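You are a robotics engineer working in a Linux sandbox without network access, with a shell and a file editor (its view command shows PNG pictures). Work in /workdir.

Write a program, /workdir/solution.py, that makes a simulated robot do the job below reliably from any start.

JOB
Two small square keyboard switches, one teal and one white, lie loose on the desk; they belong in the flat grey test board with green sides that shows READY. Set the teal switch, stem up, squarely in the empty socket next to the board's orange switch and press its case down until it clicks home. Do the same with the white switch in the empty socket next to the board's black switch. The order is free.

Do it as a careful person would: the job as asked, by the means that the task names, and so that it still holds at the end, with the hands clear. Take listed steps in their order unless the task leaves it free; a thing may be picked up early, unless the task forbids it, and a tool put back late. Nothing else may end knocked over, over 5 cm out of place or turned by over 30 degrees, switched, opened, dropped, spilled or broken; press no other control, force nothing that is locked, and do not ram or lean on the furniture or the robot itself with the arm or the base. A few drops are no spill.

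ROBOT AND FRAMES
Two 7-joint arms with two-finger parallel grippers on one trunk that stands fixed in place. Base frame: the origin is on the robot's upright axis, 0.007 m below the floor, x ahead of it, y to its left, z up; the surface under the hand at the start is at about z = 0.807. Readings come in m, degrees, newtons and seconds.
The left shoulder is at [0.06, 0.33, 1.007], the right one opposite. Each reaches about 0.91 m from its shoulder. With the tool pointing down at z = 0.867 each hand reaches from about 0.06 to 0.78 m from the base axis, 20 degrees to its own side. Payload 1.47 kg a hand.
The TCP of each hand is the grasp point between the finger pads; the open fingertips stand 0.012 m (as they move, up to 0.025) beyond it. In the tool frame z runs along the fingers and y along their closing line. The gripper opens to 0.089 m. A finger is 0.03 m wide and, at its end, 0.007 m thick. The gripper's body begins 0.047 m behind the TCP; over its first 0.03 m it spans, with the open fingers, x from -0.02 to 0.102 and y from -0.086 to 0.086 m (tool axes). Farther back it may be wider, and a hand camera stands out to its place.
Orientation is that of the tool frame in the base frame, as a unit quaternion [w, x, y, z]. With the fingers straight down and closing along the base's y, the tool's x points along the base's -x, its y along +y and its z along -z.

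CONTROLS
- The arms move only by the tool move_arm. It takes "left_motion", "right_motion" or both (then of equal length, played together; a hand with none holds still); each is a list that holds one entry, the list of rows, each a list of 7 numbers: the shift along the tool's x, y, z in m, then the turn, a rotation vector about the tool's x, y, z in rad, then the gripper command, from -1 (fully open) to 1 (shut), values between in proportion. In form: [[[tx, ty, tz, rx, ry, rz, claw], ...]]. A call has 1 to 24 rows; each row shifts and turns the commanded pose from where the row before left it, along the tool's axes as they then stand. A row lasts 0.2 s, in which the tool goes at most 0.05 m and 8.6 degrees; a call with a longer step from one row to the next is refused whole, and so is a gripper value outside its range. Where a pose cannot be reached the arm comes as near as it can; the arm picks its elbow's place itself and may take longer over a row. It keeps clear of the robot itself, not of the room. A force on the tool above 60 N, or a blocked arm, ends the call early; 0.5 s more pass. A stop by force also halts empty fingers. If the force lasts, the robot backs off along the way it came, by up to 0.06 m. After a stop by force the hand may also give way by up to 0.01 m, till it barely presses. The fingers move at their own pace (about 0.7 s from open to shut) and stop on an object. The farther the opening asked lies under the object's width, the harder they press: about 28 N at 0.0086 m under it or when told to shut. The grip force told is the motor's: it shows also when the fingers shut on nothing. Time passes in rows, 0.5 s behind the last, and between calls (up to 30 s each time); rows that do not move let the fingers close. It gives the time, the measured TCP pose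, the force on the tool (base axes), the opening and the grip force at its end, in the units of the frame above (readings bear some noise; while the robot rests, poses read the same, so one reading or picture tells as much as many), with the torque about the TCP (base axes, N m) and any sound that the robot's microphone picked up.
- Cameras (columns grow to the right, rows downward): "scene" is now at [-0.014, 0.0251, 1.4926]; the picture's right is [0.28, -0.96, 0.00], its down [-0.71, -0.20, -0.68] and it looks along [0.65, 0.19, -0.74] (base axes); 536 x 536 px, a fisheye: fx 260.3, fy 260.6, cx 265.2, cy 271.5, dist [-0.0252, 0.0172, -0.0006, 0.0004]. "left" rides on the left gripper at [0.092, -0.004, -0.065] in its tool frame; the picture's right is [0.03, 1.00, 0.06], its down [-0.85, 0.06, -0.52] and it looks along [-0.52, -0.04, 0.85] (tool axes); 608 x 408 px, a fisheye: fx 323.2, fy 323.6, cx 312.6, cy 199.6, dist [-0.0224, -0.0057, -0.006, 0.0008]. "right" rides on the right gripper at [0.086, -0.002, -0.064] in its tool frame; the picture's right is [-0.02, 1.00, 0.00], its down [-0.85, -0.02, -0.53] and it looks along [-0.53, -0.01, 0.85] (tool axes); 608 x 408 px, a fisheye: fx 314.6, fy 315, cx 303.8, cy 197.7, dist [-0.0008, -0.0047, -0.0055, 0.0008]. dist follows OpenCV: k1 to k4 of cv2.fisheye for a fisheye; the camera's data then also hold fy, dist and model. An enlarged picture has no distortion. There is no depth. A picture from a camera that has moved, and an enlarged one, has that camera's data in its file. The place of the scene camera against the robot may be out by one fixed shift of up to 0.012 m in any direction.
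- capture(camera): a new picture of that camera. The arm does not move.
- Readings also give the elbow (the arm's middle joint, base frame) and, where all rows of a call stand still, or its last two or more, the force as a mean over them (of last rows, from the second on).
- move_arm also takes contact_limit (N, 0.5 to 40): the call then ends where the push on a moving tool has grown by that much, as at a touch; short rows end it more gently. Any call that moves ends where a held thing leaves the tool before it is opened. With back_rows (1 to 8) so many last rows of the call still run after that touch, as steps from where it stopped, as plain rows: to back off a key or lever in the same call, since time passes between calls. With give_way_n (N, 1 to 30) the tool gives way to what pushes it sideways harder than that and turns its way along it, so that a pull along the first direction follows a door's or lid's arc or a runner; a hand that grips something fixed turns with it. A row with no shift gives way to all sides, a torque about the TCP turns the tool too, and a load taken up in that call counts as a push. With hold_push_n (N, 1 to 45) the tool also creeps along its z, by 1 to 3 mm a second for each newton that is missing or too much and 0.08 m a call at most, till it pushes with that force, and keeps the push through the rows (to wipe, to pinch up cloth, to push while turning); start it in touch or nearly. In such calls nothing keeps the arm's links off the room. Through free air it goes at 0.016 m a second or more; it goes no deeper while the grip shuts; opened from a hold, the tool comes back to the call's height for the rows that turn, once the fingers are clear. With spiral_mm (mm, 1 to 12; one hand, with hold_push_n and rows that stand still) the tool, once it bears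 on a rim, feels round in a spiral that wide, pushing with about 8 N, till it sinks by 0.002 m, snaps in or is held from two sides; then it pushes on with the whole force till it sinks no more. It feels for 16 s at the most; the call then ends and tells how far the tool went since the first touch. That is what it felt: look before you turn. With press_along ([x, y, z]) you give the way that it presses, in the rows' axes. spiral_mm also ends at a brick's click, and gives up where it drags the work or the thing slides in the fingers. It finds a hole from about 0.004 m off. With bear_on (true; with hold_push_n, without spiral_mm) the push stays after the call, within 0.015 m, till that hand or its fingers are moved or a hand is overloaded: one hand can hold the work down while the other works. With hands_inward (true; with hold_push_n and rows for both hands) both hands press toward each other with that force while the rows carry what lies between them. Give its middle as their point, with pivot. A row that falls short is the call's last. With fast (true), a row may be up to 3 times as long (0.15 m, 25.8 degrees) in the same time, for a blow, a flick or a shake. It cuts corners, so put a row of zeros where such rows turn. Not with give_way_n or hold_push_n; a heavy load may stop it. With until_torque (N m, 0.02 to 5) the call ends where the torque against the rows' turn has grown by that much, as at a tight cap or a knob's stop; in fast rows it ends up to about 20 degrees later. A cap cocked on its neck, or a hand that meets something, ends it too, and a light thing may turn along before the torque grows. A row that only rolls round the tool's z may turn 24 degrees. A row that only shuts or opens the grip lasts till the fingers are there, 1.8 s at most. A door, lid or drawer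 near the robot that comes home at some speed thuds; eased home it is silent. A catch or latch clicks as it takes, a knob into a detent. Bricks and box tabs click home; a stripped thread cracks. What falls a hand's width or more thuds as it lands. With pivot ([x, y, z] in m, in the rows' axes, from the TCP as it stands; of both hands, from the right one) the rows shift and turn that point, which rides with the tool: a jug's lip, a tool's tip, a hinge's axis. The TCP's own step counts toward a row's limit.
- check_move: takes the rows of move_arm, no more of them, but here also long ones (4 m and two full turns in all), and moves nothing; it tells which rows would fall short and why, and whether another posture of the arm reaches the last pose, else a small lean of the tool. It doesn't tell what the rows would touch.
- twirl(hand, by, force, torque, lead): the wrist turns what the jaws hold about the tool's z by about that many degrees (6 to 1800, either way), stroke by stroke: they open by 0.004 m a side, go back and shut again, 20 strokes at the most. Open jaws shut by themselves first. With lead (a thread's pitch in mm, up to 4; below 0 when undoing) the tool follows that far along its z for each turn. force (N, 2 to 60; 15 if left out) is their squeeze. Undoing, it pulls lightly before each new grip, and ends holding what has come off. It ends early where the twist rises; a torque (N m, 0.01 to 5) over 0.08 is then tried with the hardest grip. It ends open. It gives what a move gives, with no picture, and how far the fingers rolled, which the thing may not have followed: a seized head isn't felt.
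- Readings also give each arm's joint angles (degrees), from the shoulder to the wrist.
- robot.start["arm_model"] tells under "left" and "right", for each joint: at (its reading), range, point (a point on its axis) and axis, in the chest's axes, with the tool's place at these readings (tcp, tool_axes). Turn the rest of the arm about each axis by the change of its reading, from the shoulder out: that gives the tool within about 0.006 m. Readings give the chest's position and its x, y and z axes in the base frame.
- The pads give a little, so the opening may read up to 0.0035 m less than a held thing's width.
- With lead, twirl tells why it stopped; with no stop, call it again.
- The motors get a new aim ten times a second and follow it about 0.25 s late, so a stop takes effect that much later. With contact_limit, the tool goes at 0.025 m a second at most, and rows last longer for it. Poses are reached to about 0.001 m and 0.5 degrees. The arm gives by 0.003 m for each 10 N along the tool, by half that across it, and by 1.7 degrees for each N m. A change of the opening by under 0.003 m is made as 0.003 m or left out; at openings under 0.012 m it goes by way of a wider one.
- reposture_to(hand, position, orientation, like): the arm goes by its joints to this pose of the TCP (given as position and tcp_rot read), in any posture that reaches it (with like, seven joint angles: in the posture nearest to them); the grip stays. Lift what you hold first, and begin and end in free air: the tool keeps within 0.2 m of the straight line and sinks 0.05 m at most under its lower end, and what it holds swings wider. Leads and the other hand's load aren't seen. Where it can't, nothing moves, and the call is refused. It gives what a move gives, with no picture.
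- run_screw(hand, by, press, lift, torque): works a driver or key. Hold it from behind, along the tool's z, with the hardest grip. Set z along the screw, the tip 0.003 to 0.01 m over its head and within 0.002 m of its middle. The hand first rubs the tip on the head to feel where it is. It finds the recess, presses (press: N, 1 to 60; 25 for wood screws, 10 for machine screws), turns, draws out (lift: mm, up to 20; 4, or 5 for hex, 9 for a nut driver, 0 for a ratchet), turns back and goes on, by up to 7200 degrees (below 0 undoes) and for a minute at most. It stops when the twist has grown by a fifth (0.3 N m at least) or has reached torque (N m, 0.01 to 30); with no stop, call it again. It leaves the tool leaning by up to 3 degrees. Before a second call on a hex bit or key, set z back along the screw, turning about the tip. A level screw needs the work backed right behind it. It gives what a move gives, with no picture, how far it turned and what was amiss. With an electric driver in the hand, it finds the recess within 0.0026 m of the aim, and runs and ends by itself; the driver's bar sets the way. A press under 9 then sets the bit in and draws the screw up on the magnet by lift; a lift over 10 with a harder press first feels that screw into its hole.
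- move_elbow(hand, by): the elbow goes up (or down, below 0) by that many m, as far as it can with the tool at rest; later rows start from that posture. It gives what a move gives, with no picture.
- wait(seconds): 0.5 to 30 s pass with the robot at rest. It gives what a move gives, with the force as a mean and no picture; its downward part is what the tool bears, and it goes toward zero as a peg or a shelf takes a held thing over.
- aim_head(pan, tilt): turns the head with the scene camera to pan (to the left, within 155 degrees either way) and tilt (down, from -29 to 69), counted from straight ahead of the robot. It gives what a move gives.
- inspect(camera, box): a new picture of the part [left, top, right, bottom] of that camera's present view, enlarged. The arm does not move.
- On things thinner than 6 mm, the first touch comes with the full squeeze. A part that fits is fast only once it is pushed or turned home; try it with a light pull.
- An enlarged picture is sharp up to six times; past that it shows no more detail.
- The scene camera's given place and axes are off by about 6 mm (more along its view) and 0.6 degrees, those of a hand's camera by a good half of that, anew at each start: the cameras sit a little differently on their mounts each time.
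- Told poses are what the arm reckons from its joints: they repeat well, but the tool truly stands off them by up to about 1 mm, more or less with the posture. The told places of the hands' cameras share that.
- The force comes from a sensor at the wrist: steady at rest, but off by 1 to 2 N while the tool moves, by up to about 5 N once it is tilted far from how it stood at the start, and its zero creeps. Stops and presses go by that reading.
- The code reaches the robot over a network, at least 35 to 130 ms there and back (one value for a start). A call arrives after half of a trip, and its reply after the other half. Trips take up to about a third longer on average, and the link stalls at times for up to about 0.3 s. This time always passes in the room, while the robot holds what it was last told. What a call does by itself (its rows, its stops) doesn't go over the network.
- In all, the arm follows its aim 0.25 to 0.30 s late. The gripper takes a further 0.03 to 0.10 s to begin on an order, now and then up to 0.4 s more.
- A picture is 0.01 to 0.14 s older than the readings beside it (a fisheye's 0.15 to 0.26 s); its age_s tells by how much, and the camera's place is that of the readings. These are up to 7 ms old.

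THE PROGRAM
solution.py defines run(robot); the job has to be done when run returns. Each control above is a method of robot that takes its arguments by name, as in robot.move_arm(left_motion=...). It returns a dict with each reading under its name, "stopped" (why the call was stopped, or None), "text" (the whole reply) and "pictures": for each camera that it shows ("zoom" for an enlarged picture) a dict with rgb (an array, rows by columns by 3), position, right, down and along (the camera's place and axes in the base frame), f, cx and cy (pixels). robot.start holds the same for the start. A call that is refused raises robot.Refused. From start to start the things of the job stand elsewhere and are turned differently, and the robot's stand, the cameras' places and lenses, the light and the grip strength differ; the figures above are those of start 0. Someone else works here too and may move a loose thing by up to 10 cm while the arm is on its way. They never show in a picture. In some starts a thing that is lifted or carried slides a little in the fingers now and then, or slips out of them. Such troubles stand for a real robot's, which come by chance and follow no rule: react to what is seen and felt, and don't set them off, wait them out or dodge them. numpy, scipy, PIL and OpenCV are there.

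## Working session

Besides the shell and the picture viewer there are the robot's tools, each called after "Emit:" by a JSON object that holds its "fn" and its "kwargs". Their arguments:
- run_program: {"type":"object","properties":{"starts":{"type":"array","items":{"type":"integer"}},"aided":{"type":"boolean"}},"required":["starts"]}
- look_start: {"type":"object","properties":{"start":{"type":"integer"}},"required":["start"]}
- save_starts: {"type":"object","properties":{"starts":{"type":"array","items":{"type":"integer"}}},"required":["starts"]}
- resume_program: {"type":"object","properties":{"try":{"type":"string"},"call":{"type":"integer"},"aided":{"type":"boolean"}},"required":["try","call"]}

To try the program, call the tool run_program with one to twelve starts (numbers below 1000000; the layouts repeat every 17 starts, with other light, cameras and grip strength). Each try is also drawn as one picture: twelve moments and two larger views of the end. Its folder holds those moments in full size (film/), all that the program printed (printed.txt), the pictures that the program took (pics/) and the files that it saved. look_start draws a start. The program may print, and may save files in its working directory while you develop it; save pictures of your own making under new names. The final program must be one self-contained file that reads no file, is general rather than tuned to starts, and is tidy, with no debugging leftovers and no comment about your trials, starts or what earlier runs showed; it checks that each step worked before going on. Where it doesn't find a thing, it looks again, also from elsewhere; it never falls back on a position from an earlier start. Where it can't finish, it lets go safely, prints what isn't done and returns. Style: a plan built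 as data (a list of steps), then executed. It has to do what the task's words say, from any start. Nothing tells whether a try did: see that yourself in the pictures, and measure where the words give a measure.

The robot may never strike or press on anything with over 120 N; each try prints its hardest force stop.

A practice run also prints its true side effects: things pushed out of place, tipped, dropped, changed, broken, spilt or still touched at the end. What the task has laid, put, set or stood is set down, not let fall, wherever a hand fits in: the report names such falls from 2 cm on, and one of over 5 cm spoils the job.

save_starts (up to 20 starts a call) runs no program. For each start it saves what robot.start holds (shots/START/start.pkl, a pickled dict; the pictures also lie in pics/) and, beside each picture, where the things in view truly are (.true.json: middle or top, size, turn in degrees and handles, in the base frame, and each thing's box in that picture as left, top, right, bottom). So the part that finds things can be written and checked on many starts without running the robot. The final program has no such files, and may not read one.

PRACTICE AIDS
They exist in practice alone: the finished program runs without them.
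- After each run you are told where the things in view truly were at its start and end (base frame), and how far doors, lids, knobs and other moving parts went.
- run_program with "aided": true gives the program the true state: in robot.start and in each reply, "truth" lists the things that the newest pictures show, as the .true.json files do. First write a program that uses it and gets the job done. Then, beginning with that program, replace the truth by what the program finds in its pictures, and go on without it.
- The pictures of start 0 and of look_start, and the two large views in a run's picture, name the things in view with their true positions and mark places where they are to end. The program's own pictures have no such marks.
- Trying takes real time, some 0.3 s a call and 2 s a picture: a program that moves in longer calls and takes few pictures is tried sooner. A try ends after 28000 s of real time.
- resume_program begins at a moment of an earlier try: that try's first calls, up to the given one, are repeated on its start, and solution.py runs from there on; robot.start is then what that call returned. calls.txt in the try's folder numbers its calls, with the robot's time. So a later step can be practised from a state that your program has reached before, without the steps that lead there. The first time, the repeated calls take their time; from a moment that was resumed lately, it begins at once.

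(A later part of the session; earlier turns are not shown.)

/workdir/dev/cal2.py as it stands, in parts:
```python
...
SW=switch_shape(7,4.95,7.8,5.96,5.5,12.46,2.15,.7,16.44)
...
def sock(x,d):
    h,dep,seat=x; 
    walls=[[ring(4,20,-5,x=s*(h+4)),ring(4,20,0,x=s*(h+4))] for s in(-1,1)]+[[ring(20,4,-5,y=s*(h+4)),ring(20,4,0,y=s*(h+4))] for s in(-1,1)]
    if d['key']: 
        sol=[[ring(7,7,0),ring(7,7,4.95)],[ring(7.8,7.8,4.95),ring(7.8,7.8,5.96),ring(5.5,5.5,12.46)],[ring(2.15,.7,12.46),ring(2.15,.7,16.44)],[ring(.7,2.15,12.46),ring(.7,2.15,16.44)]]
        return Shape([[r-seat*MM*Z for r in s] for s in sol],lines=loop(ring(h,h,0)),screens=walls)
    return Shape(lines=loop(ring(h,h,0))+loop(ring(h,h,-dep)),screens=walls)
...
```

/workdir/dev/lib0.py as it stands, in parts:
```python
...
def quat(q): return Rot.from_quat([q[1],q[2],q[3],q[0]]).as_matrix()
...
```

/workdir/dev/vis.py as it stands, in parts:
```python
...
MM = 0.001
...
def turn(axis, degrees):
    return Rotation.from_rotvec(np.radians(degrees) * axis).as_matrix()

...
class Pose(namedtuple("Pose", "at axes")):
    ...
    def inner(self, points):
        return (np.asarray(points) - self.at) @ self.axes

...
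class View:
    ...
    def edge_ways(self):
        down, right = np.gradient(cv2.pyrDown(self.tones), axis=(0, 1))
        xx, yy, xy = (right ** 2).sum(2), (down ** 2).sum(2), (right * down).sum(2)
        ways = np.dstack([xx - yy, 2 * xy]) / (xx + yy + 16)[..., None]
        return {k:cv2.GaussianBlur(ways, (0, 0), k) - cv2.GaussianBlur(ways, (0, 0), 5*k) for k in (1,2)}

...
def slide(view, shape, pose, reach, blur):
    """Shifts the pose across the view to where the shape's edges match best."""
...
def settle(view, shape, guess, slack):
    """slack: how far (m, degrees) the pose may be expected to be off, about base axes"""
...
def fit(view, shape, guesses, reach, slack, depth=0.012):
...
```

View /workdir/dev/a.png

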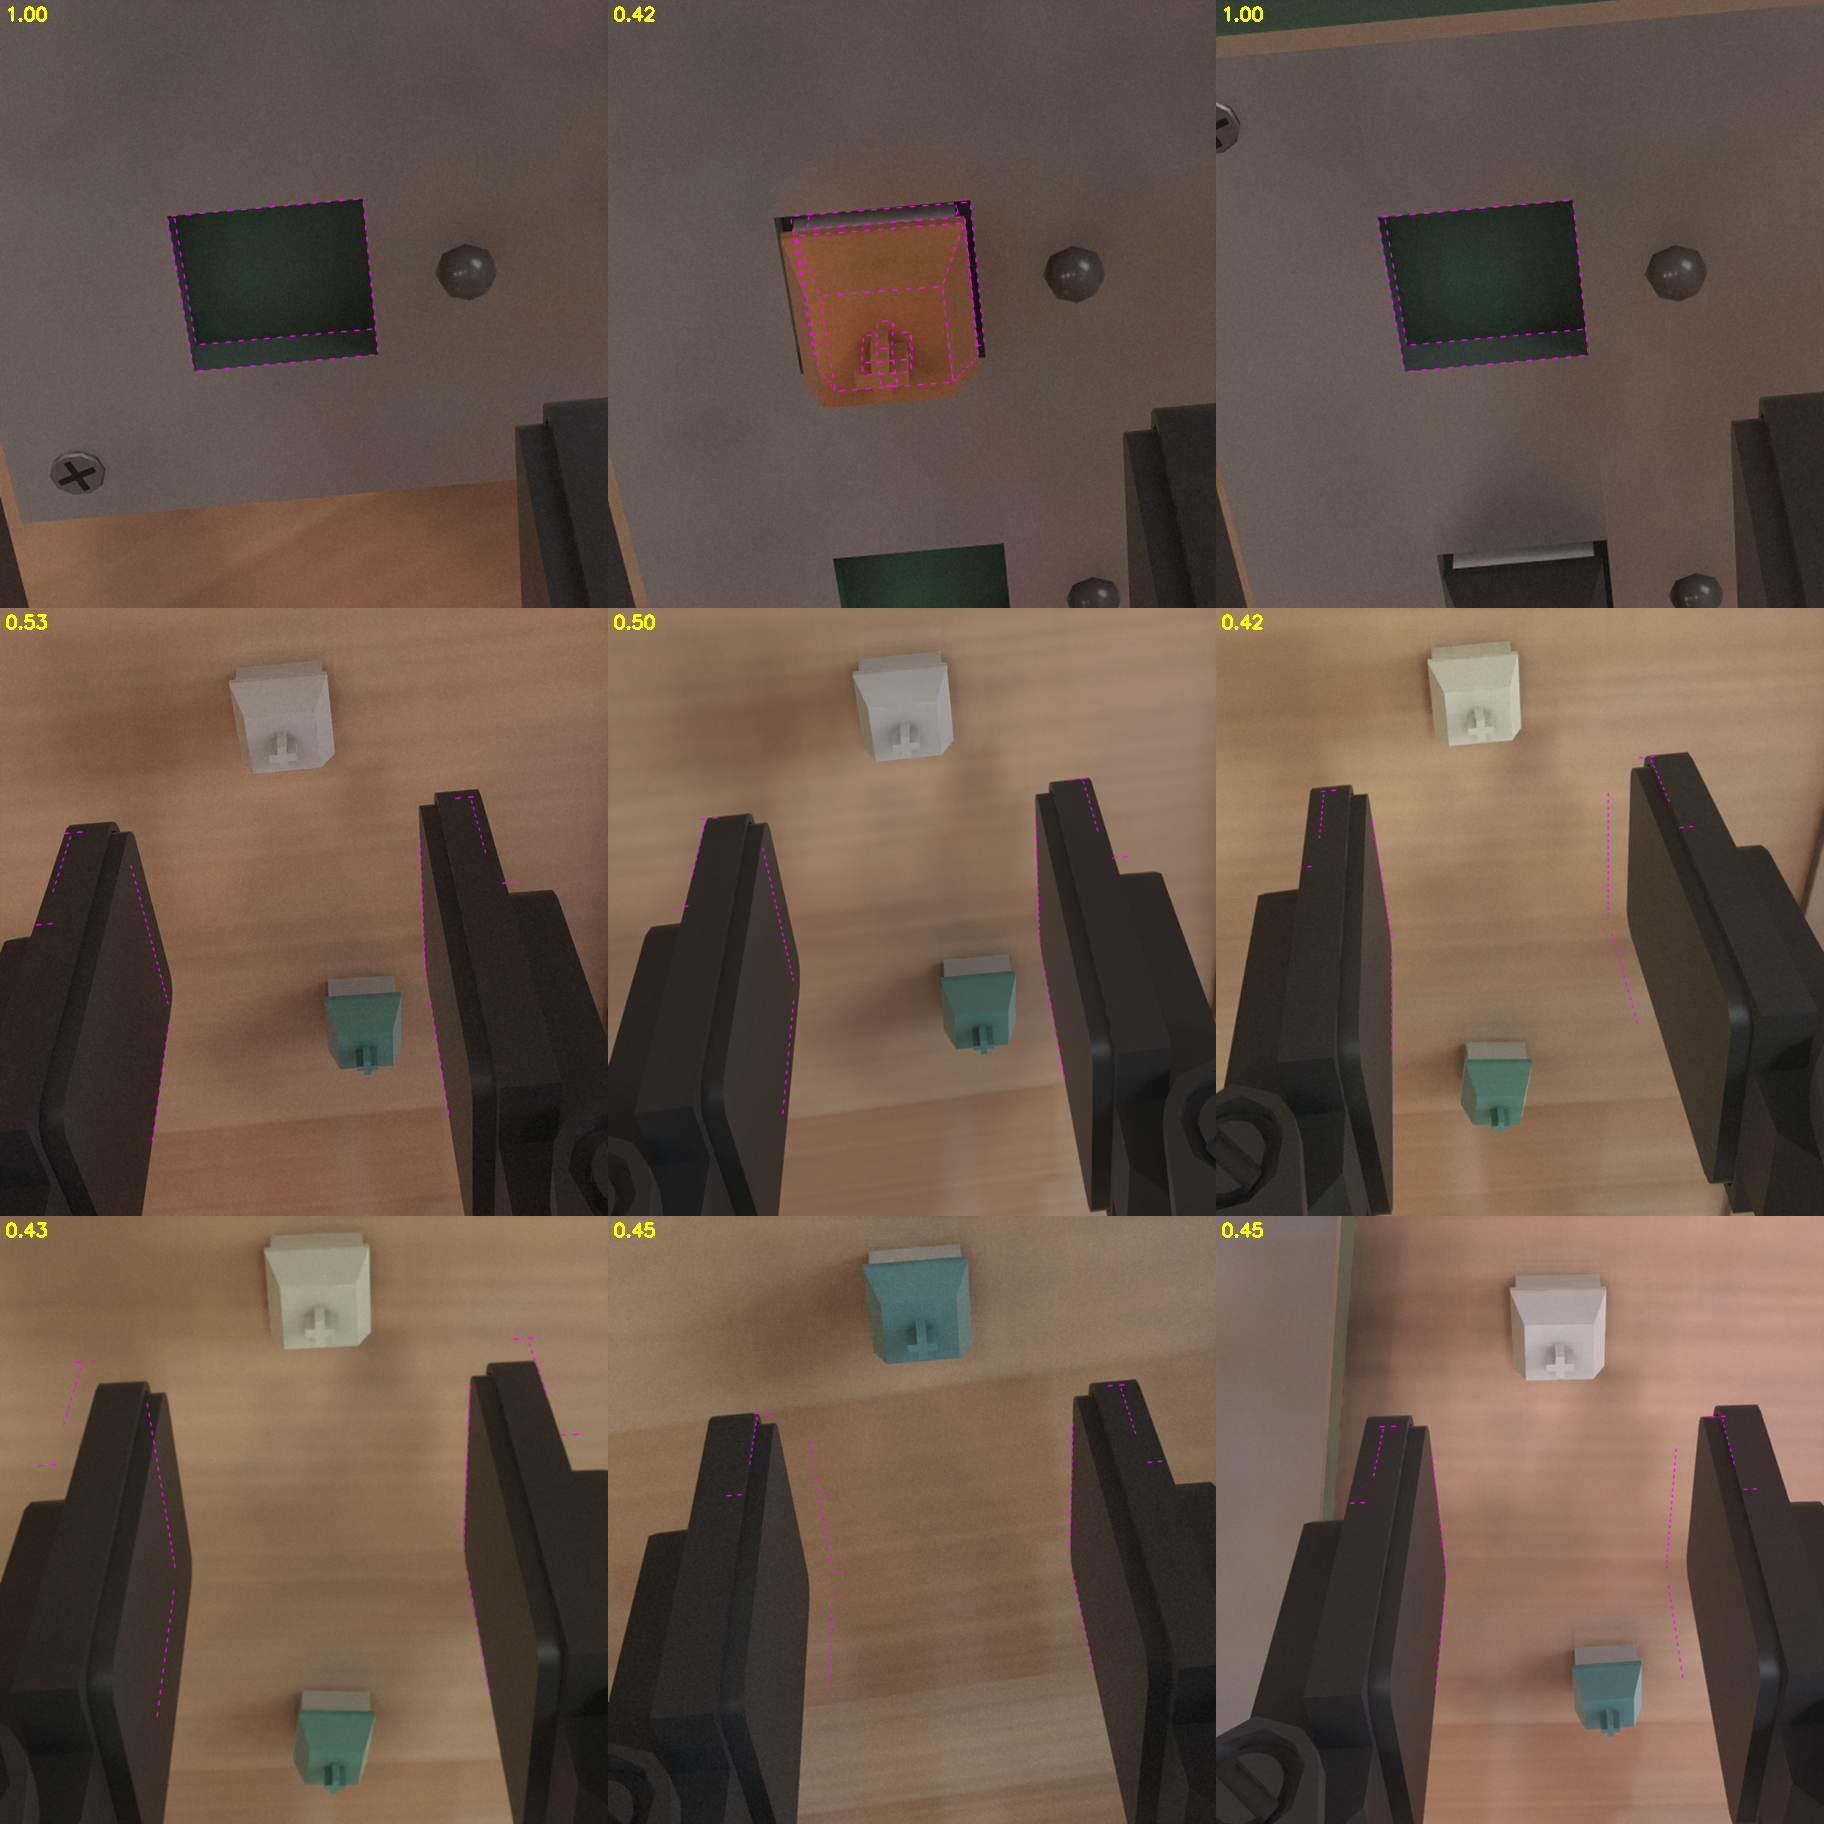

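```bash
cd /workdir; cat > dev/dbg.py <<'E'
exec(open('dev/cal2.py').read().split("data=[]\nfor f")[0])
for f in ['runs/009_start12/left_s1.pkl','runs/009_start3/right_s0.pkl']:
    r=pickle.load(open(f,'rb')); v=View(r['pictures']['zoom']); S=sock([8.4,4,3.5],{'key':'s1.' in f})
    g=Pose(r['P']-.003*Z,turn(Z,r['board']['yaw'])); ray=(g.at-v.eye)/np.linalg.norm(g.at-v.eye)
    for k in np.arange(-12,13,2):
        for b in (1,2):
            s,p=slide(v,S,Pose(g.at+ray*k*MM,g.axes),.015,b); print(k,round(s,3),g.inner(p.at)*1000,round(settle(v,S,p,np.array([.01,.01,.01,.5,.5,2]))[0],2),end=' | ')
        print()
    e=v.edge_ways[1]; cv2.imwrite('dev/b.png',cv2.resize(np.hstack([np.uint8(np.clip(128+e[...,i]*200,0,255)) for i in (0,1)]),None,fx=2,fy=2))
f='runs/009_start12/right_fing0.pkl'; side='right'
r=pickle.load(open(f,'rb'))
v=View(r['pictures']['zoom']); P=np.array(r['sw'][int(f[-5])]['centre'])-[0,0,.0082]
q,pose=fit(v,SW,[Pose(P,turn(Z,y)) for y in range(0,90,5)],0.015,np.array([.01,.01,.01,.5,.5,10])); print(q,(pose.at-P)*1000)
v=View(r['pictures']['zoom'],P-pose.at); l=r['last']; T=Pose(np.array(l[side+'_position']),quat(l[side+'_tcp_rot'])); print(l[side+'_grip_width'])
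e=T.inner(v.eye)
for n,a,b in [('tipout',(707,819),(1090,779)),('tipin',(750,815),(1050,783)),('pad',(767,824),(1035,796)),('rear',(799,975),(1040,940)),('rear2',(778,1215),(1090,1200)),('ribj',(680,925),(1120,875)),('ribo',(651,927),(1159,873))]:
    for px in (a,b):
        d=T.axes.T@v.axes@np.r_[(np.array(px)-608-v.centre)/v.focal,1]
        print(n,*[(e+d*(x*MM-e[0])/d[0])*1000 for x in ((15,10) if 'rear' not in n else (-15,-13))])
E
python3 dev/dbg.py
```

```text
-12 0.316 [ 6.423  2.714 10.104] 0.91 | -12 0.317 [ 6.553  2.534 10.025] 0.91 | 
-10 0.348 [5.289 2.845 8.458] 0.91 | -10 0.332 [5.277 2.676 8.465] 0.91 | 
-8 0.336 [4.155 2.976 6.812] 0.91 | -8 0.328 [4.143 2.805 6.82 ] 0.91 | 
-6 0.285 [3.021 3.107 5.166] 0.91 | -6 0.305 [3.009 2.934 5.174] 0.91 | 
-4 0.217 [1.737 3.253 3.612] 0.91 | -4 0.271 [1.875 3.062 3.528] 0.91 | 
-2 0.167 [0.448 3.398 2.06 ] 0.91 | -2 0.231 [0.741 3.19  1.882] 0.91 | 
0 0.131 [-0.999  3.559  0.605] 0.91 | 0 0.192 [-0.096  3.108  0.056] 0.91 | 
2 0.143 [-0.938  2.837 -1.767] 0.41 | 2 0.189 [-1.094  2.852 -1.672] 0.41 | 
4 0.151 [-2.064  2.957 -3.418] 0.41 | 4 0.186 [-2.064  2.957 -3.418] 0.41 | 
6 0.148 [-3.042  2.873 -5.158] 0.4 | 6 0.185 [-3.203  2.889 -5.06 ] 0.4 | 
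8 0.145 [-4.166  2.991 -6.81 ] 0.41 | 8 0.179 [-4.329  3.006 -6.711] 0.4 | 
10 0.138 [-5.125  3.093 -8.562] 0.43 | 10 0.169 [-5.29   3.109 -8.462] 0.41 | 
12 0.146 [ -6.251   5.577 -10.214] 0.36 | 12 0.165 [ -6.261   3.015 -10.207] 0.36 | 
-12 0.24 [1.283 8.741 8.81 ] 0.79 | -12 0.279 [1.448 8.875 8.742] 0.79 | 
-10 0.366 [1.419 7.624 7.164] 0.79 | -10 0.356 [1.579 7.622 7.174] 0.79 | 
-8 0.46 [1.559 6.508 5.518] 0.79 | -8 0.415 [1.559 6.508 5.518] 0.79 | 
-6 0.502 [1.54  5.393 3.861] 0.8 | -6 0.443 [1.54  5.393 3.861] 0.8 | 
-4 0.482 [1.52  4.279 2.204] 0.79 | -4 0.441 [1.52  4.279 2.204] 0.79 | 
-2 0.414 [1.501 3.165 0.548] 0.79 | -2 0.41 [1.501 3.165 0.548] 0.79 | 
0 0.315 [ 1.482  2.051 -1.109] 0.79 | 0 0.359 [ 1.482  2.051 -1.109] 0.79 | 
2 0.221 [ 1.627  0.784 -2.667] 0.77 | 2 0.292 [ 1.462  0.936 -2.766] 0.79 | 
4 0.226 [ 0.725 -0.47  -4.293] 0.54 | 4 0.266 [ 0.733 -0.318 -4.381] 0.54 | 
6 0.273 [ 0.511 -1.739 -5.871] 0.57 | 6 0.274 [ 0.697 -1.588 -5.949] 0.58 | 
8 0.313 [ 0.48  -2.858 -7.525] 0.58 | 8 0.28 [ 0.66  -2.861 -7.514] 0.56 | 
10 0.327 [ 0.449 -3.978 -9.18 ] 0.6 | 10 0.286 [ 0.449 -3.978 -9.18 ] 0.6 | 
12 0.316 [  0.41   -5.257 -10.741] 0.56 | 12 0.276 [  0.41   -5.257 -10.741] 0.56 | 
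0.8645726371084527 [ 1.596 -1.997 -0.696]
0.034
tipout [ 15.    -23.952  22.799] [ 10.    -25.865  28.564]
tipout [15.    23.725 22.431] [10.    24.929 28.172]
tipin [ 15.    -18.705  22.669] [ 10.    -20.275  28.425]
tipin [15.    18.64  22.504] [10.    19.512 28.249]
pad [ 15.    -16.427  20.709] [ 10.    -17.847  26.337]
pad [15.    16.419 20.422] [10.    17.145 26.032]
rear [-15.    -17.249  22.907] [-13.    -16.825  21.249]
rear [-15.     16.916  23.896] [-13.     16.698  22.219]
rear2 [-15.    -17.223  -8.505] [-13.    -16.8    -9.573]
rear2 [-15.    16.91 -11.43] [-13.     16.692 -12.443]
ribj [ 15.    -24.187   6.364] [ 10.    -26.115  11.055]
ribj [15.    23.744  6.16 ] [10.    24.949 10.837]
ribo [ 15.    -27.286   6.558] [ 10.    -29.416  11.261]
ribo [15.    28.038  5.793] [10.    29.524 10.446]
```

```bash
cd /workdir && ls . dev runs && cat dev/vis.py
```

```text
.:
dev
pics
runs
shots
solution.py
start0

dev:
a.png
b.png
cal1.py
cal2.py
dbg.py
geom.py
lib0.py
mont.py
rect.py
sheet_left0.png
sheet_left1.png
sheet_right0.png
sheet_right1.png
sheet_scene0.png
sheet_scene1.png
tab.py
vis.py

runs:
002_start1
003_start0
004_start0
005_start0
007_start0
008_start0
009_start12
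009_start3
009_start5
009_start9
from collections import namedtuple
from functools import cached_property
import cv2
import numpy as np
from scipy.spatial import ConvexHull
from scipy.spatial.transform import Rotation

MM = 0.001
X, Y, Z = np.eye(3)

def turn(axis, degrees):
    return Rotation.from_rotvec(np.radians(degrees) * axis).as_matrix()

def heading(vector):
    return np.degrees(np.arctan2(vector[1], vector[0]))

class Pose(namedtuple("Pose", "at axes")):
    def outer(self, points):
        return self.at + np.asarray(points) @ self.axes.T
    def inner(self, points):
        return (np.asarray(points) - self.at) @ self.axes

def ring(half_x, half_y, z, x=0.0, y=0.0):
    return MM * np.array([[x + i * half_x, y + j * half_y, z] for i, j in ((-1, -1), (1, -1), (1, 1), (-1, 1))])

def loop(corners):
    return list(zip(corners, np.roll(corners, -1, axis=0)))

class Shape:
    def __init__(self, solids=(), lines=(), screens=(), piece=1.2 * MM):
        lines = list(lines)
        for rings in solids:
            lines += [line for corners in rings for line in loop(corners)]
            lines += [line for low, high in zip(rings, rings[1:]) for line in zip(low, high)]
        self.lines=np.array(lines)
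        pieces = []; self.index=[]
        for k,(a, b) in enumerate(lines):
            n=max(1, round(np.linalg.norm(b - a) / piece))
            cuts = np.linspace(a, b, 1 + n)
            pieces += zip(cuts, cuts[1:])
            self.index+=[(k,(i+.5)/n) for i in range(n)]
        self.pieces = np.array(pieces); self.index=np.array(self.index)
        self.hulls = [ConvexHull(np.vstack(rings)).equations for rings in (*solids, *screens)]

    def mask(self, eye):
        middles = self.pieces.mean(axis=1)
        seen = np.ones(len(middles), bool)
        for planes in self.hulls:
            outside = middles @ planes[:, :3].T + planes[:, 3] + 0.02 * MM
            rate = (eye - middles) @ planes[:, :3].T + 1e-12
            crossing = -outside / rate
            enter = np.where(rate < 0, crossing, 0).max(axis=1)
            leave = np.where(rate > 0, crossing, 1).min(axis=1)
            seen &= enter >= leave
        return seen
    def seen_from(self, eye):
        return self.pieces[self.mask(eye)]

class View:
    def __init__(self, picture, shift=0.0):
        self.rgb = np.asarray(picture["rgb"], np.uint8)
        self.eye = np.array(picture["position"]) + shift
        self.axes = np.array([picture[name] for name in ("right", "down", "along")]).T
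        self.focal = np.array([picture["f"], picture.get("fy", picture["f"])])
        self.centre = np.array([picture["cx"], picture["cy"]])
        self.dist = picture["dist"] if picture.get("model") == "fisheye" else None
        self.size = np.array(self.rgb.shape[1::-1])

    def project(self, points):
        local = (points - self.eye) @ self.axes
        flat, depth = local[..., :2], local[..., 2:]
        if self.dist is None:
            return self.centre + self.focal * flat / np.maximum(depth, 1e-6)
        radius = np.linalg.norm(flat, axis=-1, keepdims=True) + 1e-12
        angle = np.arctan2(radius, depth)
        bent = angle * np.polyval([*self.dist[::-1], 1], angle ** 2)
        return self.centre + self.focal * flat / radius * bent

    def shows(self, pixels, margin=4):
        return ((pixels > margin) & (pixels < self.size - 1 - margin)).all(axis=-1)

    @cached_property
    def tones(self):
        mix = np.float32([[1, 1, 1], [1, -1, 0], [1, 1, -2]])
        tones = cv2.GaussianBlur(np.float32(self.rgb) @ mix.T, (0, 0), 0.8)
        grain = np.median(np.abs(np.diff(tones, axis=1)), axis=(0, 1))
        return np.float32(tones / np.maximum(1.5 * grain, [1.0, 0.4, 0.7]))

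    @cached_property
    def edge_ways(self):
        down, right = np.gradient(cv2.pyrDown(self.tones), axis=(0, 1))
        xx, yy, xy = (right ** 2).sum(2), (down ** 2).sum(2), (right * down).sum(2)
        ways = np.dstack([xx - yy, 2 * xy]) / (xx + yy + 16)[..., None]
        return {k:cv2.GaussianBlur(ways, (0, 0), k) - cv2.GaussianBlur(ways, (0, 0), 5*k) for k in (1,2)}

    def trace(self, shape, pose):
        m = shape.mask(pose.inner(self.eye))
        pieces = shape.pieces[m]
        ends = self.project(pose.outer(pieces))
        along = ends[:, 1] - ends[:, 0]
        length = np.linalg.norm(along, axis=1)
        keep = self.shows(ends).all(axis=1) & (length > 1.5)
        normals = along[keep, ::-1] * [1, -1] / length[keep, None]
        self.idx=shape.index[m][keep]
        return pieces[keep].mean(axis=1), ends[keep], normals, length[keep]

def sample(image, pixels):
    return cv2.remap(image, np.float32(pixels), None, cv2.INTER_LINEAR, borderMode=cv2.BORDER_REPLICATE)

def slide(view, shape, pose, reach, blur):
    """Shifts the pose across the view to where the shape's edges match best."""
    middles, ends, normals, length = view.trace(shape, pose)
    if len(middles) < 8:
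        return 0.0, pose
    middle = pose.outer(middles.mean(axis=0))
    depth = (middle - view.eye) @ view.axes[:, 2]
    span = int(reach * view.focal[0] / depth / 2) + 1
    spots = np.rint(np.linspace(ends[:, 0], ends[:, 1], 9)[1::2] / 2).astype(int)
    low, high = spots.min(axis=(0, 1)), spots.max(axis=(0, 1)) + 1
    stencil = np.zeros((*(high - low)[::-1], 2), np.float32)
    ways = np.stack([normals[:, 0] ** 2 - normals[:, 1] ** 2, 2 * normals.prod(axis=1)], axis=1)
    np.add.at(stencil, (spots[..., 1] - low[1], spots[..., 0] - low[0]), ways * length[:, None] / length.sum() / 4)
    field = np.pad(view.edge_ways[blur], ((span, span), (span, span), (0, 0)))
    field = field[low[1]:high[1] + 2 * span, low[0]:high[0] + 2 * span]
    _, score, _, best = cv2.minMaxLoc(cv2.matchTemplate(field, stencil, cv2.TM_CCORR))
    shift = view.axes[:, :2] @ (2 * (np.array(best) - span) / view.focal * depth)
    ray = middle + shift - view.eye
    return score, Pose(pose.at + shift, pose.axes)

def measure(view, ends, normals, reach):
    steps = np.arange(-reach - 2.0, reach + 2.1, 0.5)
    spots = np.linspace(ends[:, 0], ends[:, 1], 11)[1::2, :, None] + steps[:, None] * normals[:, None]
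    profile = np.mean([sample(view.tones, row) for row in spots], axis=0)
    slope = np.linalg.norm(profile[:, 4:] - profile[:, :-4], axis=2) / 2
    before, here, after = slope[:, :-4], slope[:, 2:-2], slope[:, 4:]
    steps = steps[4:-4]
    peak = (here >= slope[:, 1:-3]) & (here >= slope[:, 3:-1]) & (2 * here > 1.04 * (before + after))
    strength = peak * here ** 2 / (here ** 2 + 9)
    best = (np.arange(len(ends)), (strength * np.exp(-(steps / reach) ** 2)).argmax(axis=1))
    fine = (after - before)[best] / np.maximum(2 * (2 * here - before - after)[best], 1e-6)
    return steps[best[1]] + np.clip(fine, -0.5, 0.5), strength[best]

def settle(view, shape, guess, slack):
    """slack: how far (m, degrees) the pose may be expected to be off, about base axes"""
    slack = np.r_[slack[:3], np.radians(slack[3:])]
    change = np.zeros(6)
    def posed(change):
        return Pose(guess.at + change[:3], Rotation.from_rotvec(change[3:]).as_matrix() @ guess.axes)
    for reach in (8, 6, 4, 3, 2, 2):
        middles, ends, normals, length = view.trace(shape, posed(change))
        if len(middles) < 8:
            return 0.0, guess
        offsets, strength = measure(view, ends, normals, reach)
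        def across(change):
            return (view.project(posed(change).outer(middles)) * normals).sum(axis=1)
        now = across(change)
        rates = np.array([(across(change + nudge) - now) / 1e-5 for nudge in 1e-5 * np.eye(6)]).T
        step = np.zeros(6)
        for _ in range(5):
            miss = offsets - rates @ step
            weight = strength * length / 8 / (1 + (miss / (reach / 4)) ** 2) / (reach / 4) ** 2
            step = np.linalg.solve(rates.T * weight @ rates + np.diag(slack ** -2),
                                   rates.T * weight @ offsets - change / slack ** 2)
        change = change + step
    view.obs=(view.idx,normals,now+offsets,weight,miss,strength,ends)
    return np.average((strength > 0.25) & (np.abs(miss) < 0.8), weights=length), posed(change)

def best(found, count):
    return [pose for _, pose in sorted(found, key=lambda entry: -entry[0])[:count]]

def fit(view, shape, guesses, reach, slack, depth=0.012):
    poses = best((slide(view, shape, guess, reach, 2) for guess in guesses), 3)
    def deeper(pose, by):
        ray = pose.at - view.eye
        return Pose(pose.at + by * ray / np.linalg.norm(ray), pose.axes)
    poses = best((slide(view, shape, deeper(pose, by), 0.004, 1) for pose in poses for by in np.linspace(-depth,depth,7)), 4)
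    poses = [slide(view, shape, pose, 0.002, 1)[1] for pose in poses]
    return max((settle(view, shape, pose, slack) for pose in poses), key=lambda found: found[0])

def switch_shape(foot=7,fh=5,fl=7.8,ft=6,top=5.5,th=12.5,sl=2.2,sw=.7,sh=16.5,screens=()):
    return Shape([[ring(foot,foot,0),ring(foot,foot,fh)],[ring(fl,fl,fh),ring(fl,fl,ft),ring(top,top,th)],
      [ring(sl,sw,th),ring(sl,sw,sh)],[ring(sw,sl,th),ring(sw,sl,sh)]],screens=screens)

def draw(view,items,text=''):
    im=view.rgb.copy()
    for shape,pose in items:
        _,ends,_,_=view.trace(shape,pose)
        for a,b in ends:
            c,d=a*.7+b*.3,a*.3+b*.7
            cv2.line(im,tuple(np.int32(c*16)),tuple(np.int32(d*16)),(255,0,255),1,cv2.LINE_AA,4)
    cv2.putText(im,text,(5,20),0,.6,(255,255,0),2)
    o=np.zeros((608,608,3),np.uint8); o[:im.shape[0],:im.shape[1]]=im; return o
def sheet(ims,name='dev/a.png',n=3,scale=1):
    ims=list(ims)
    while len(ims)%n: ims.append(ims[0]*0)
    im=np.vstack([np.hstack(ims[i:i+n]) for i in range(0,len(ims),n)])
    cv2.imwrite(name,cv2.resize(im,None,fx=scale,fy=scale,interpolation=cv2.INTER_AREA)[...,::-1])
```

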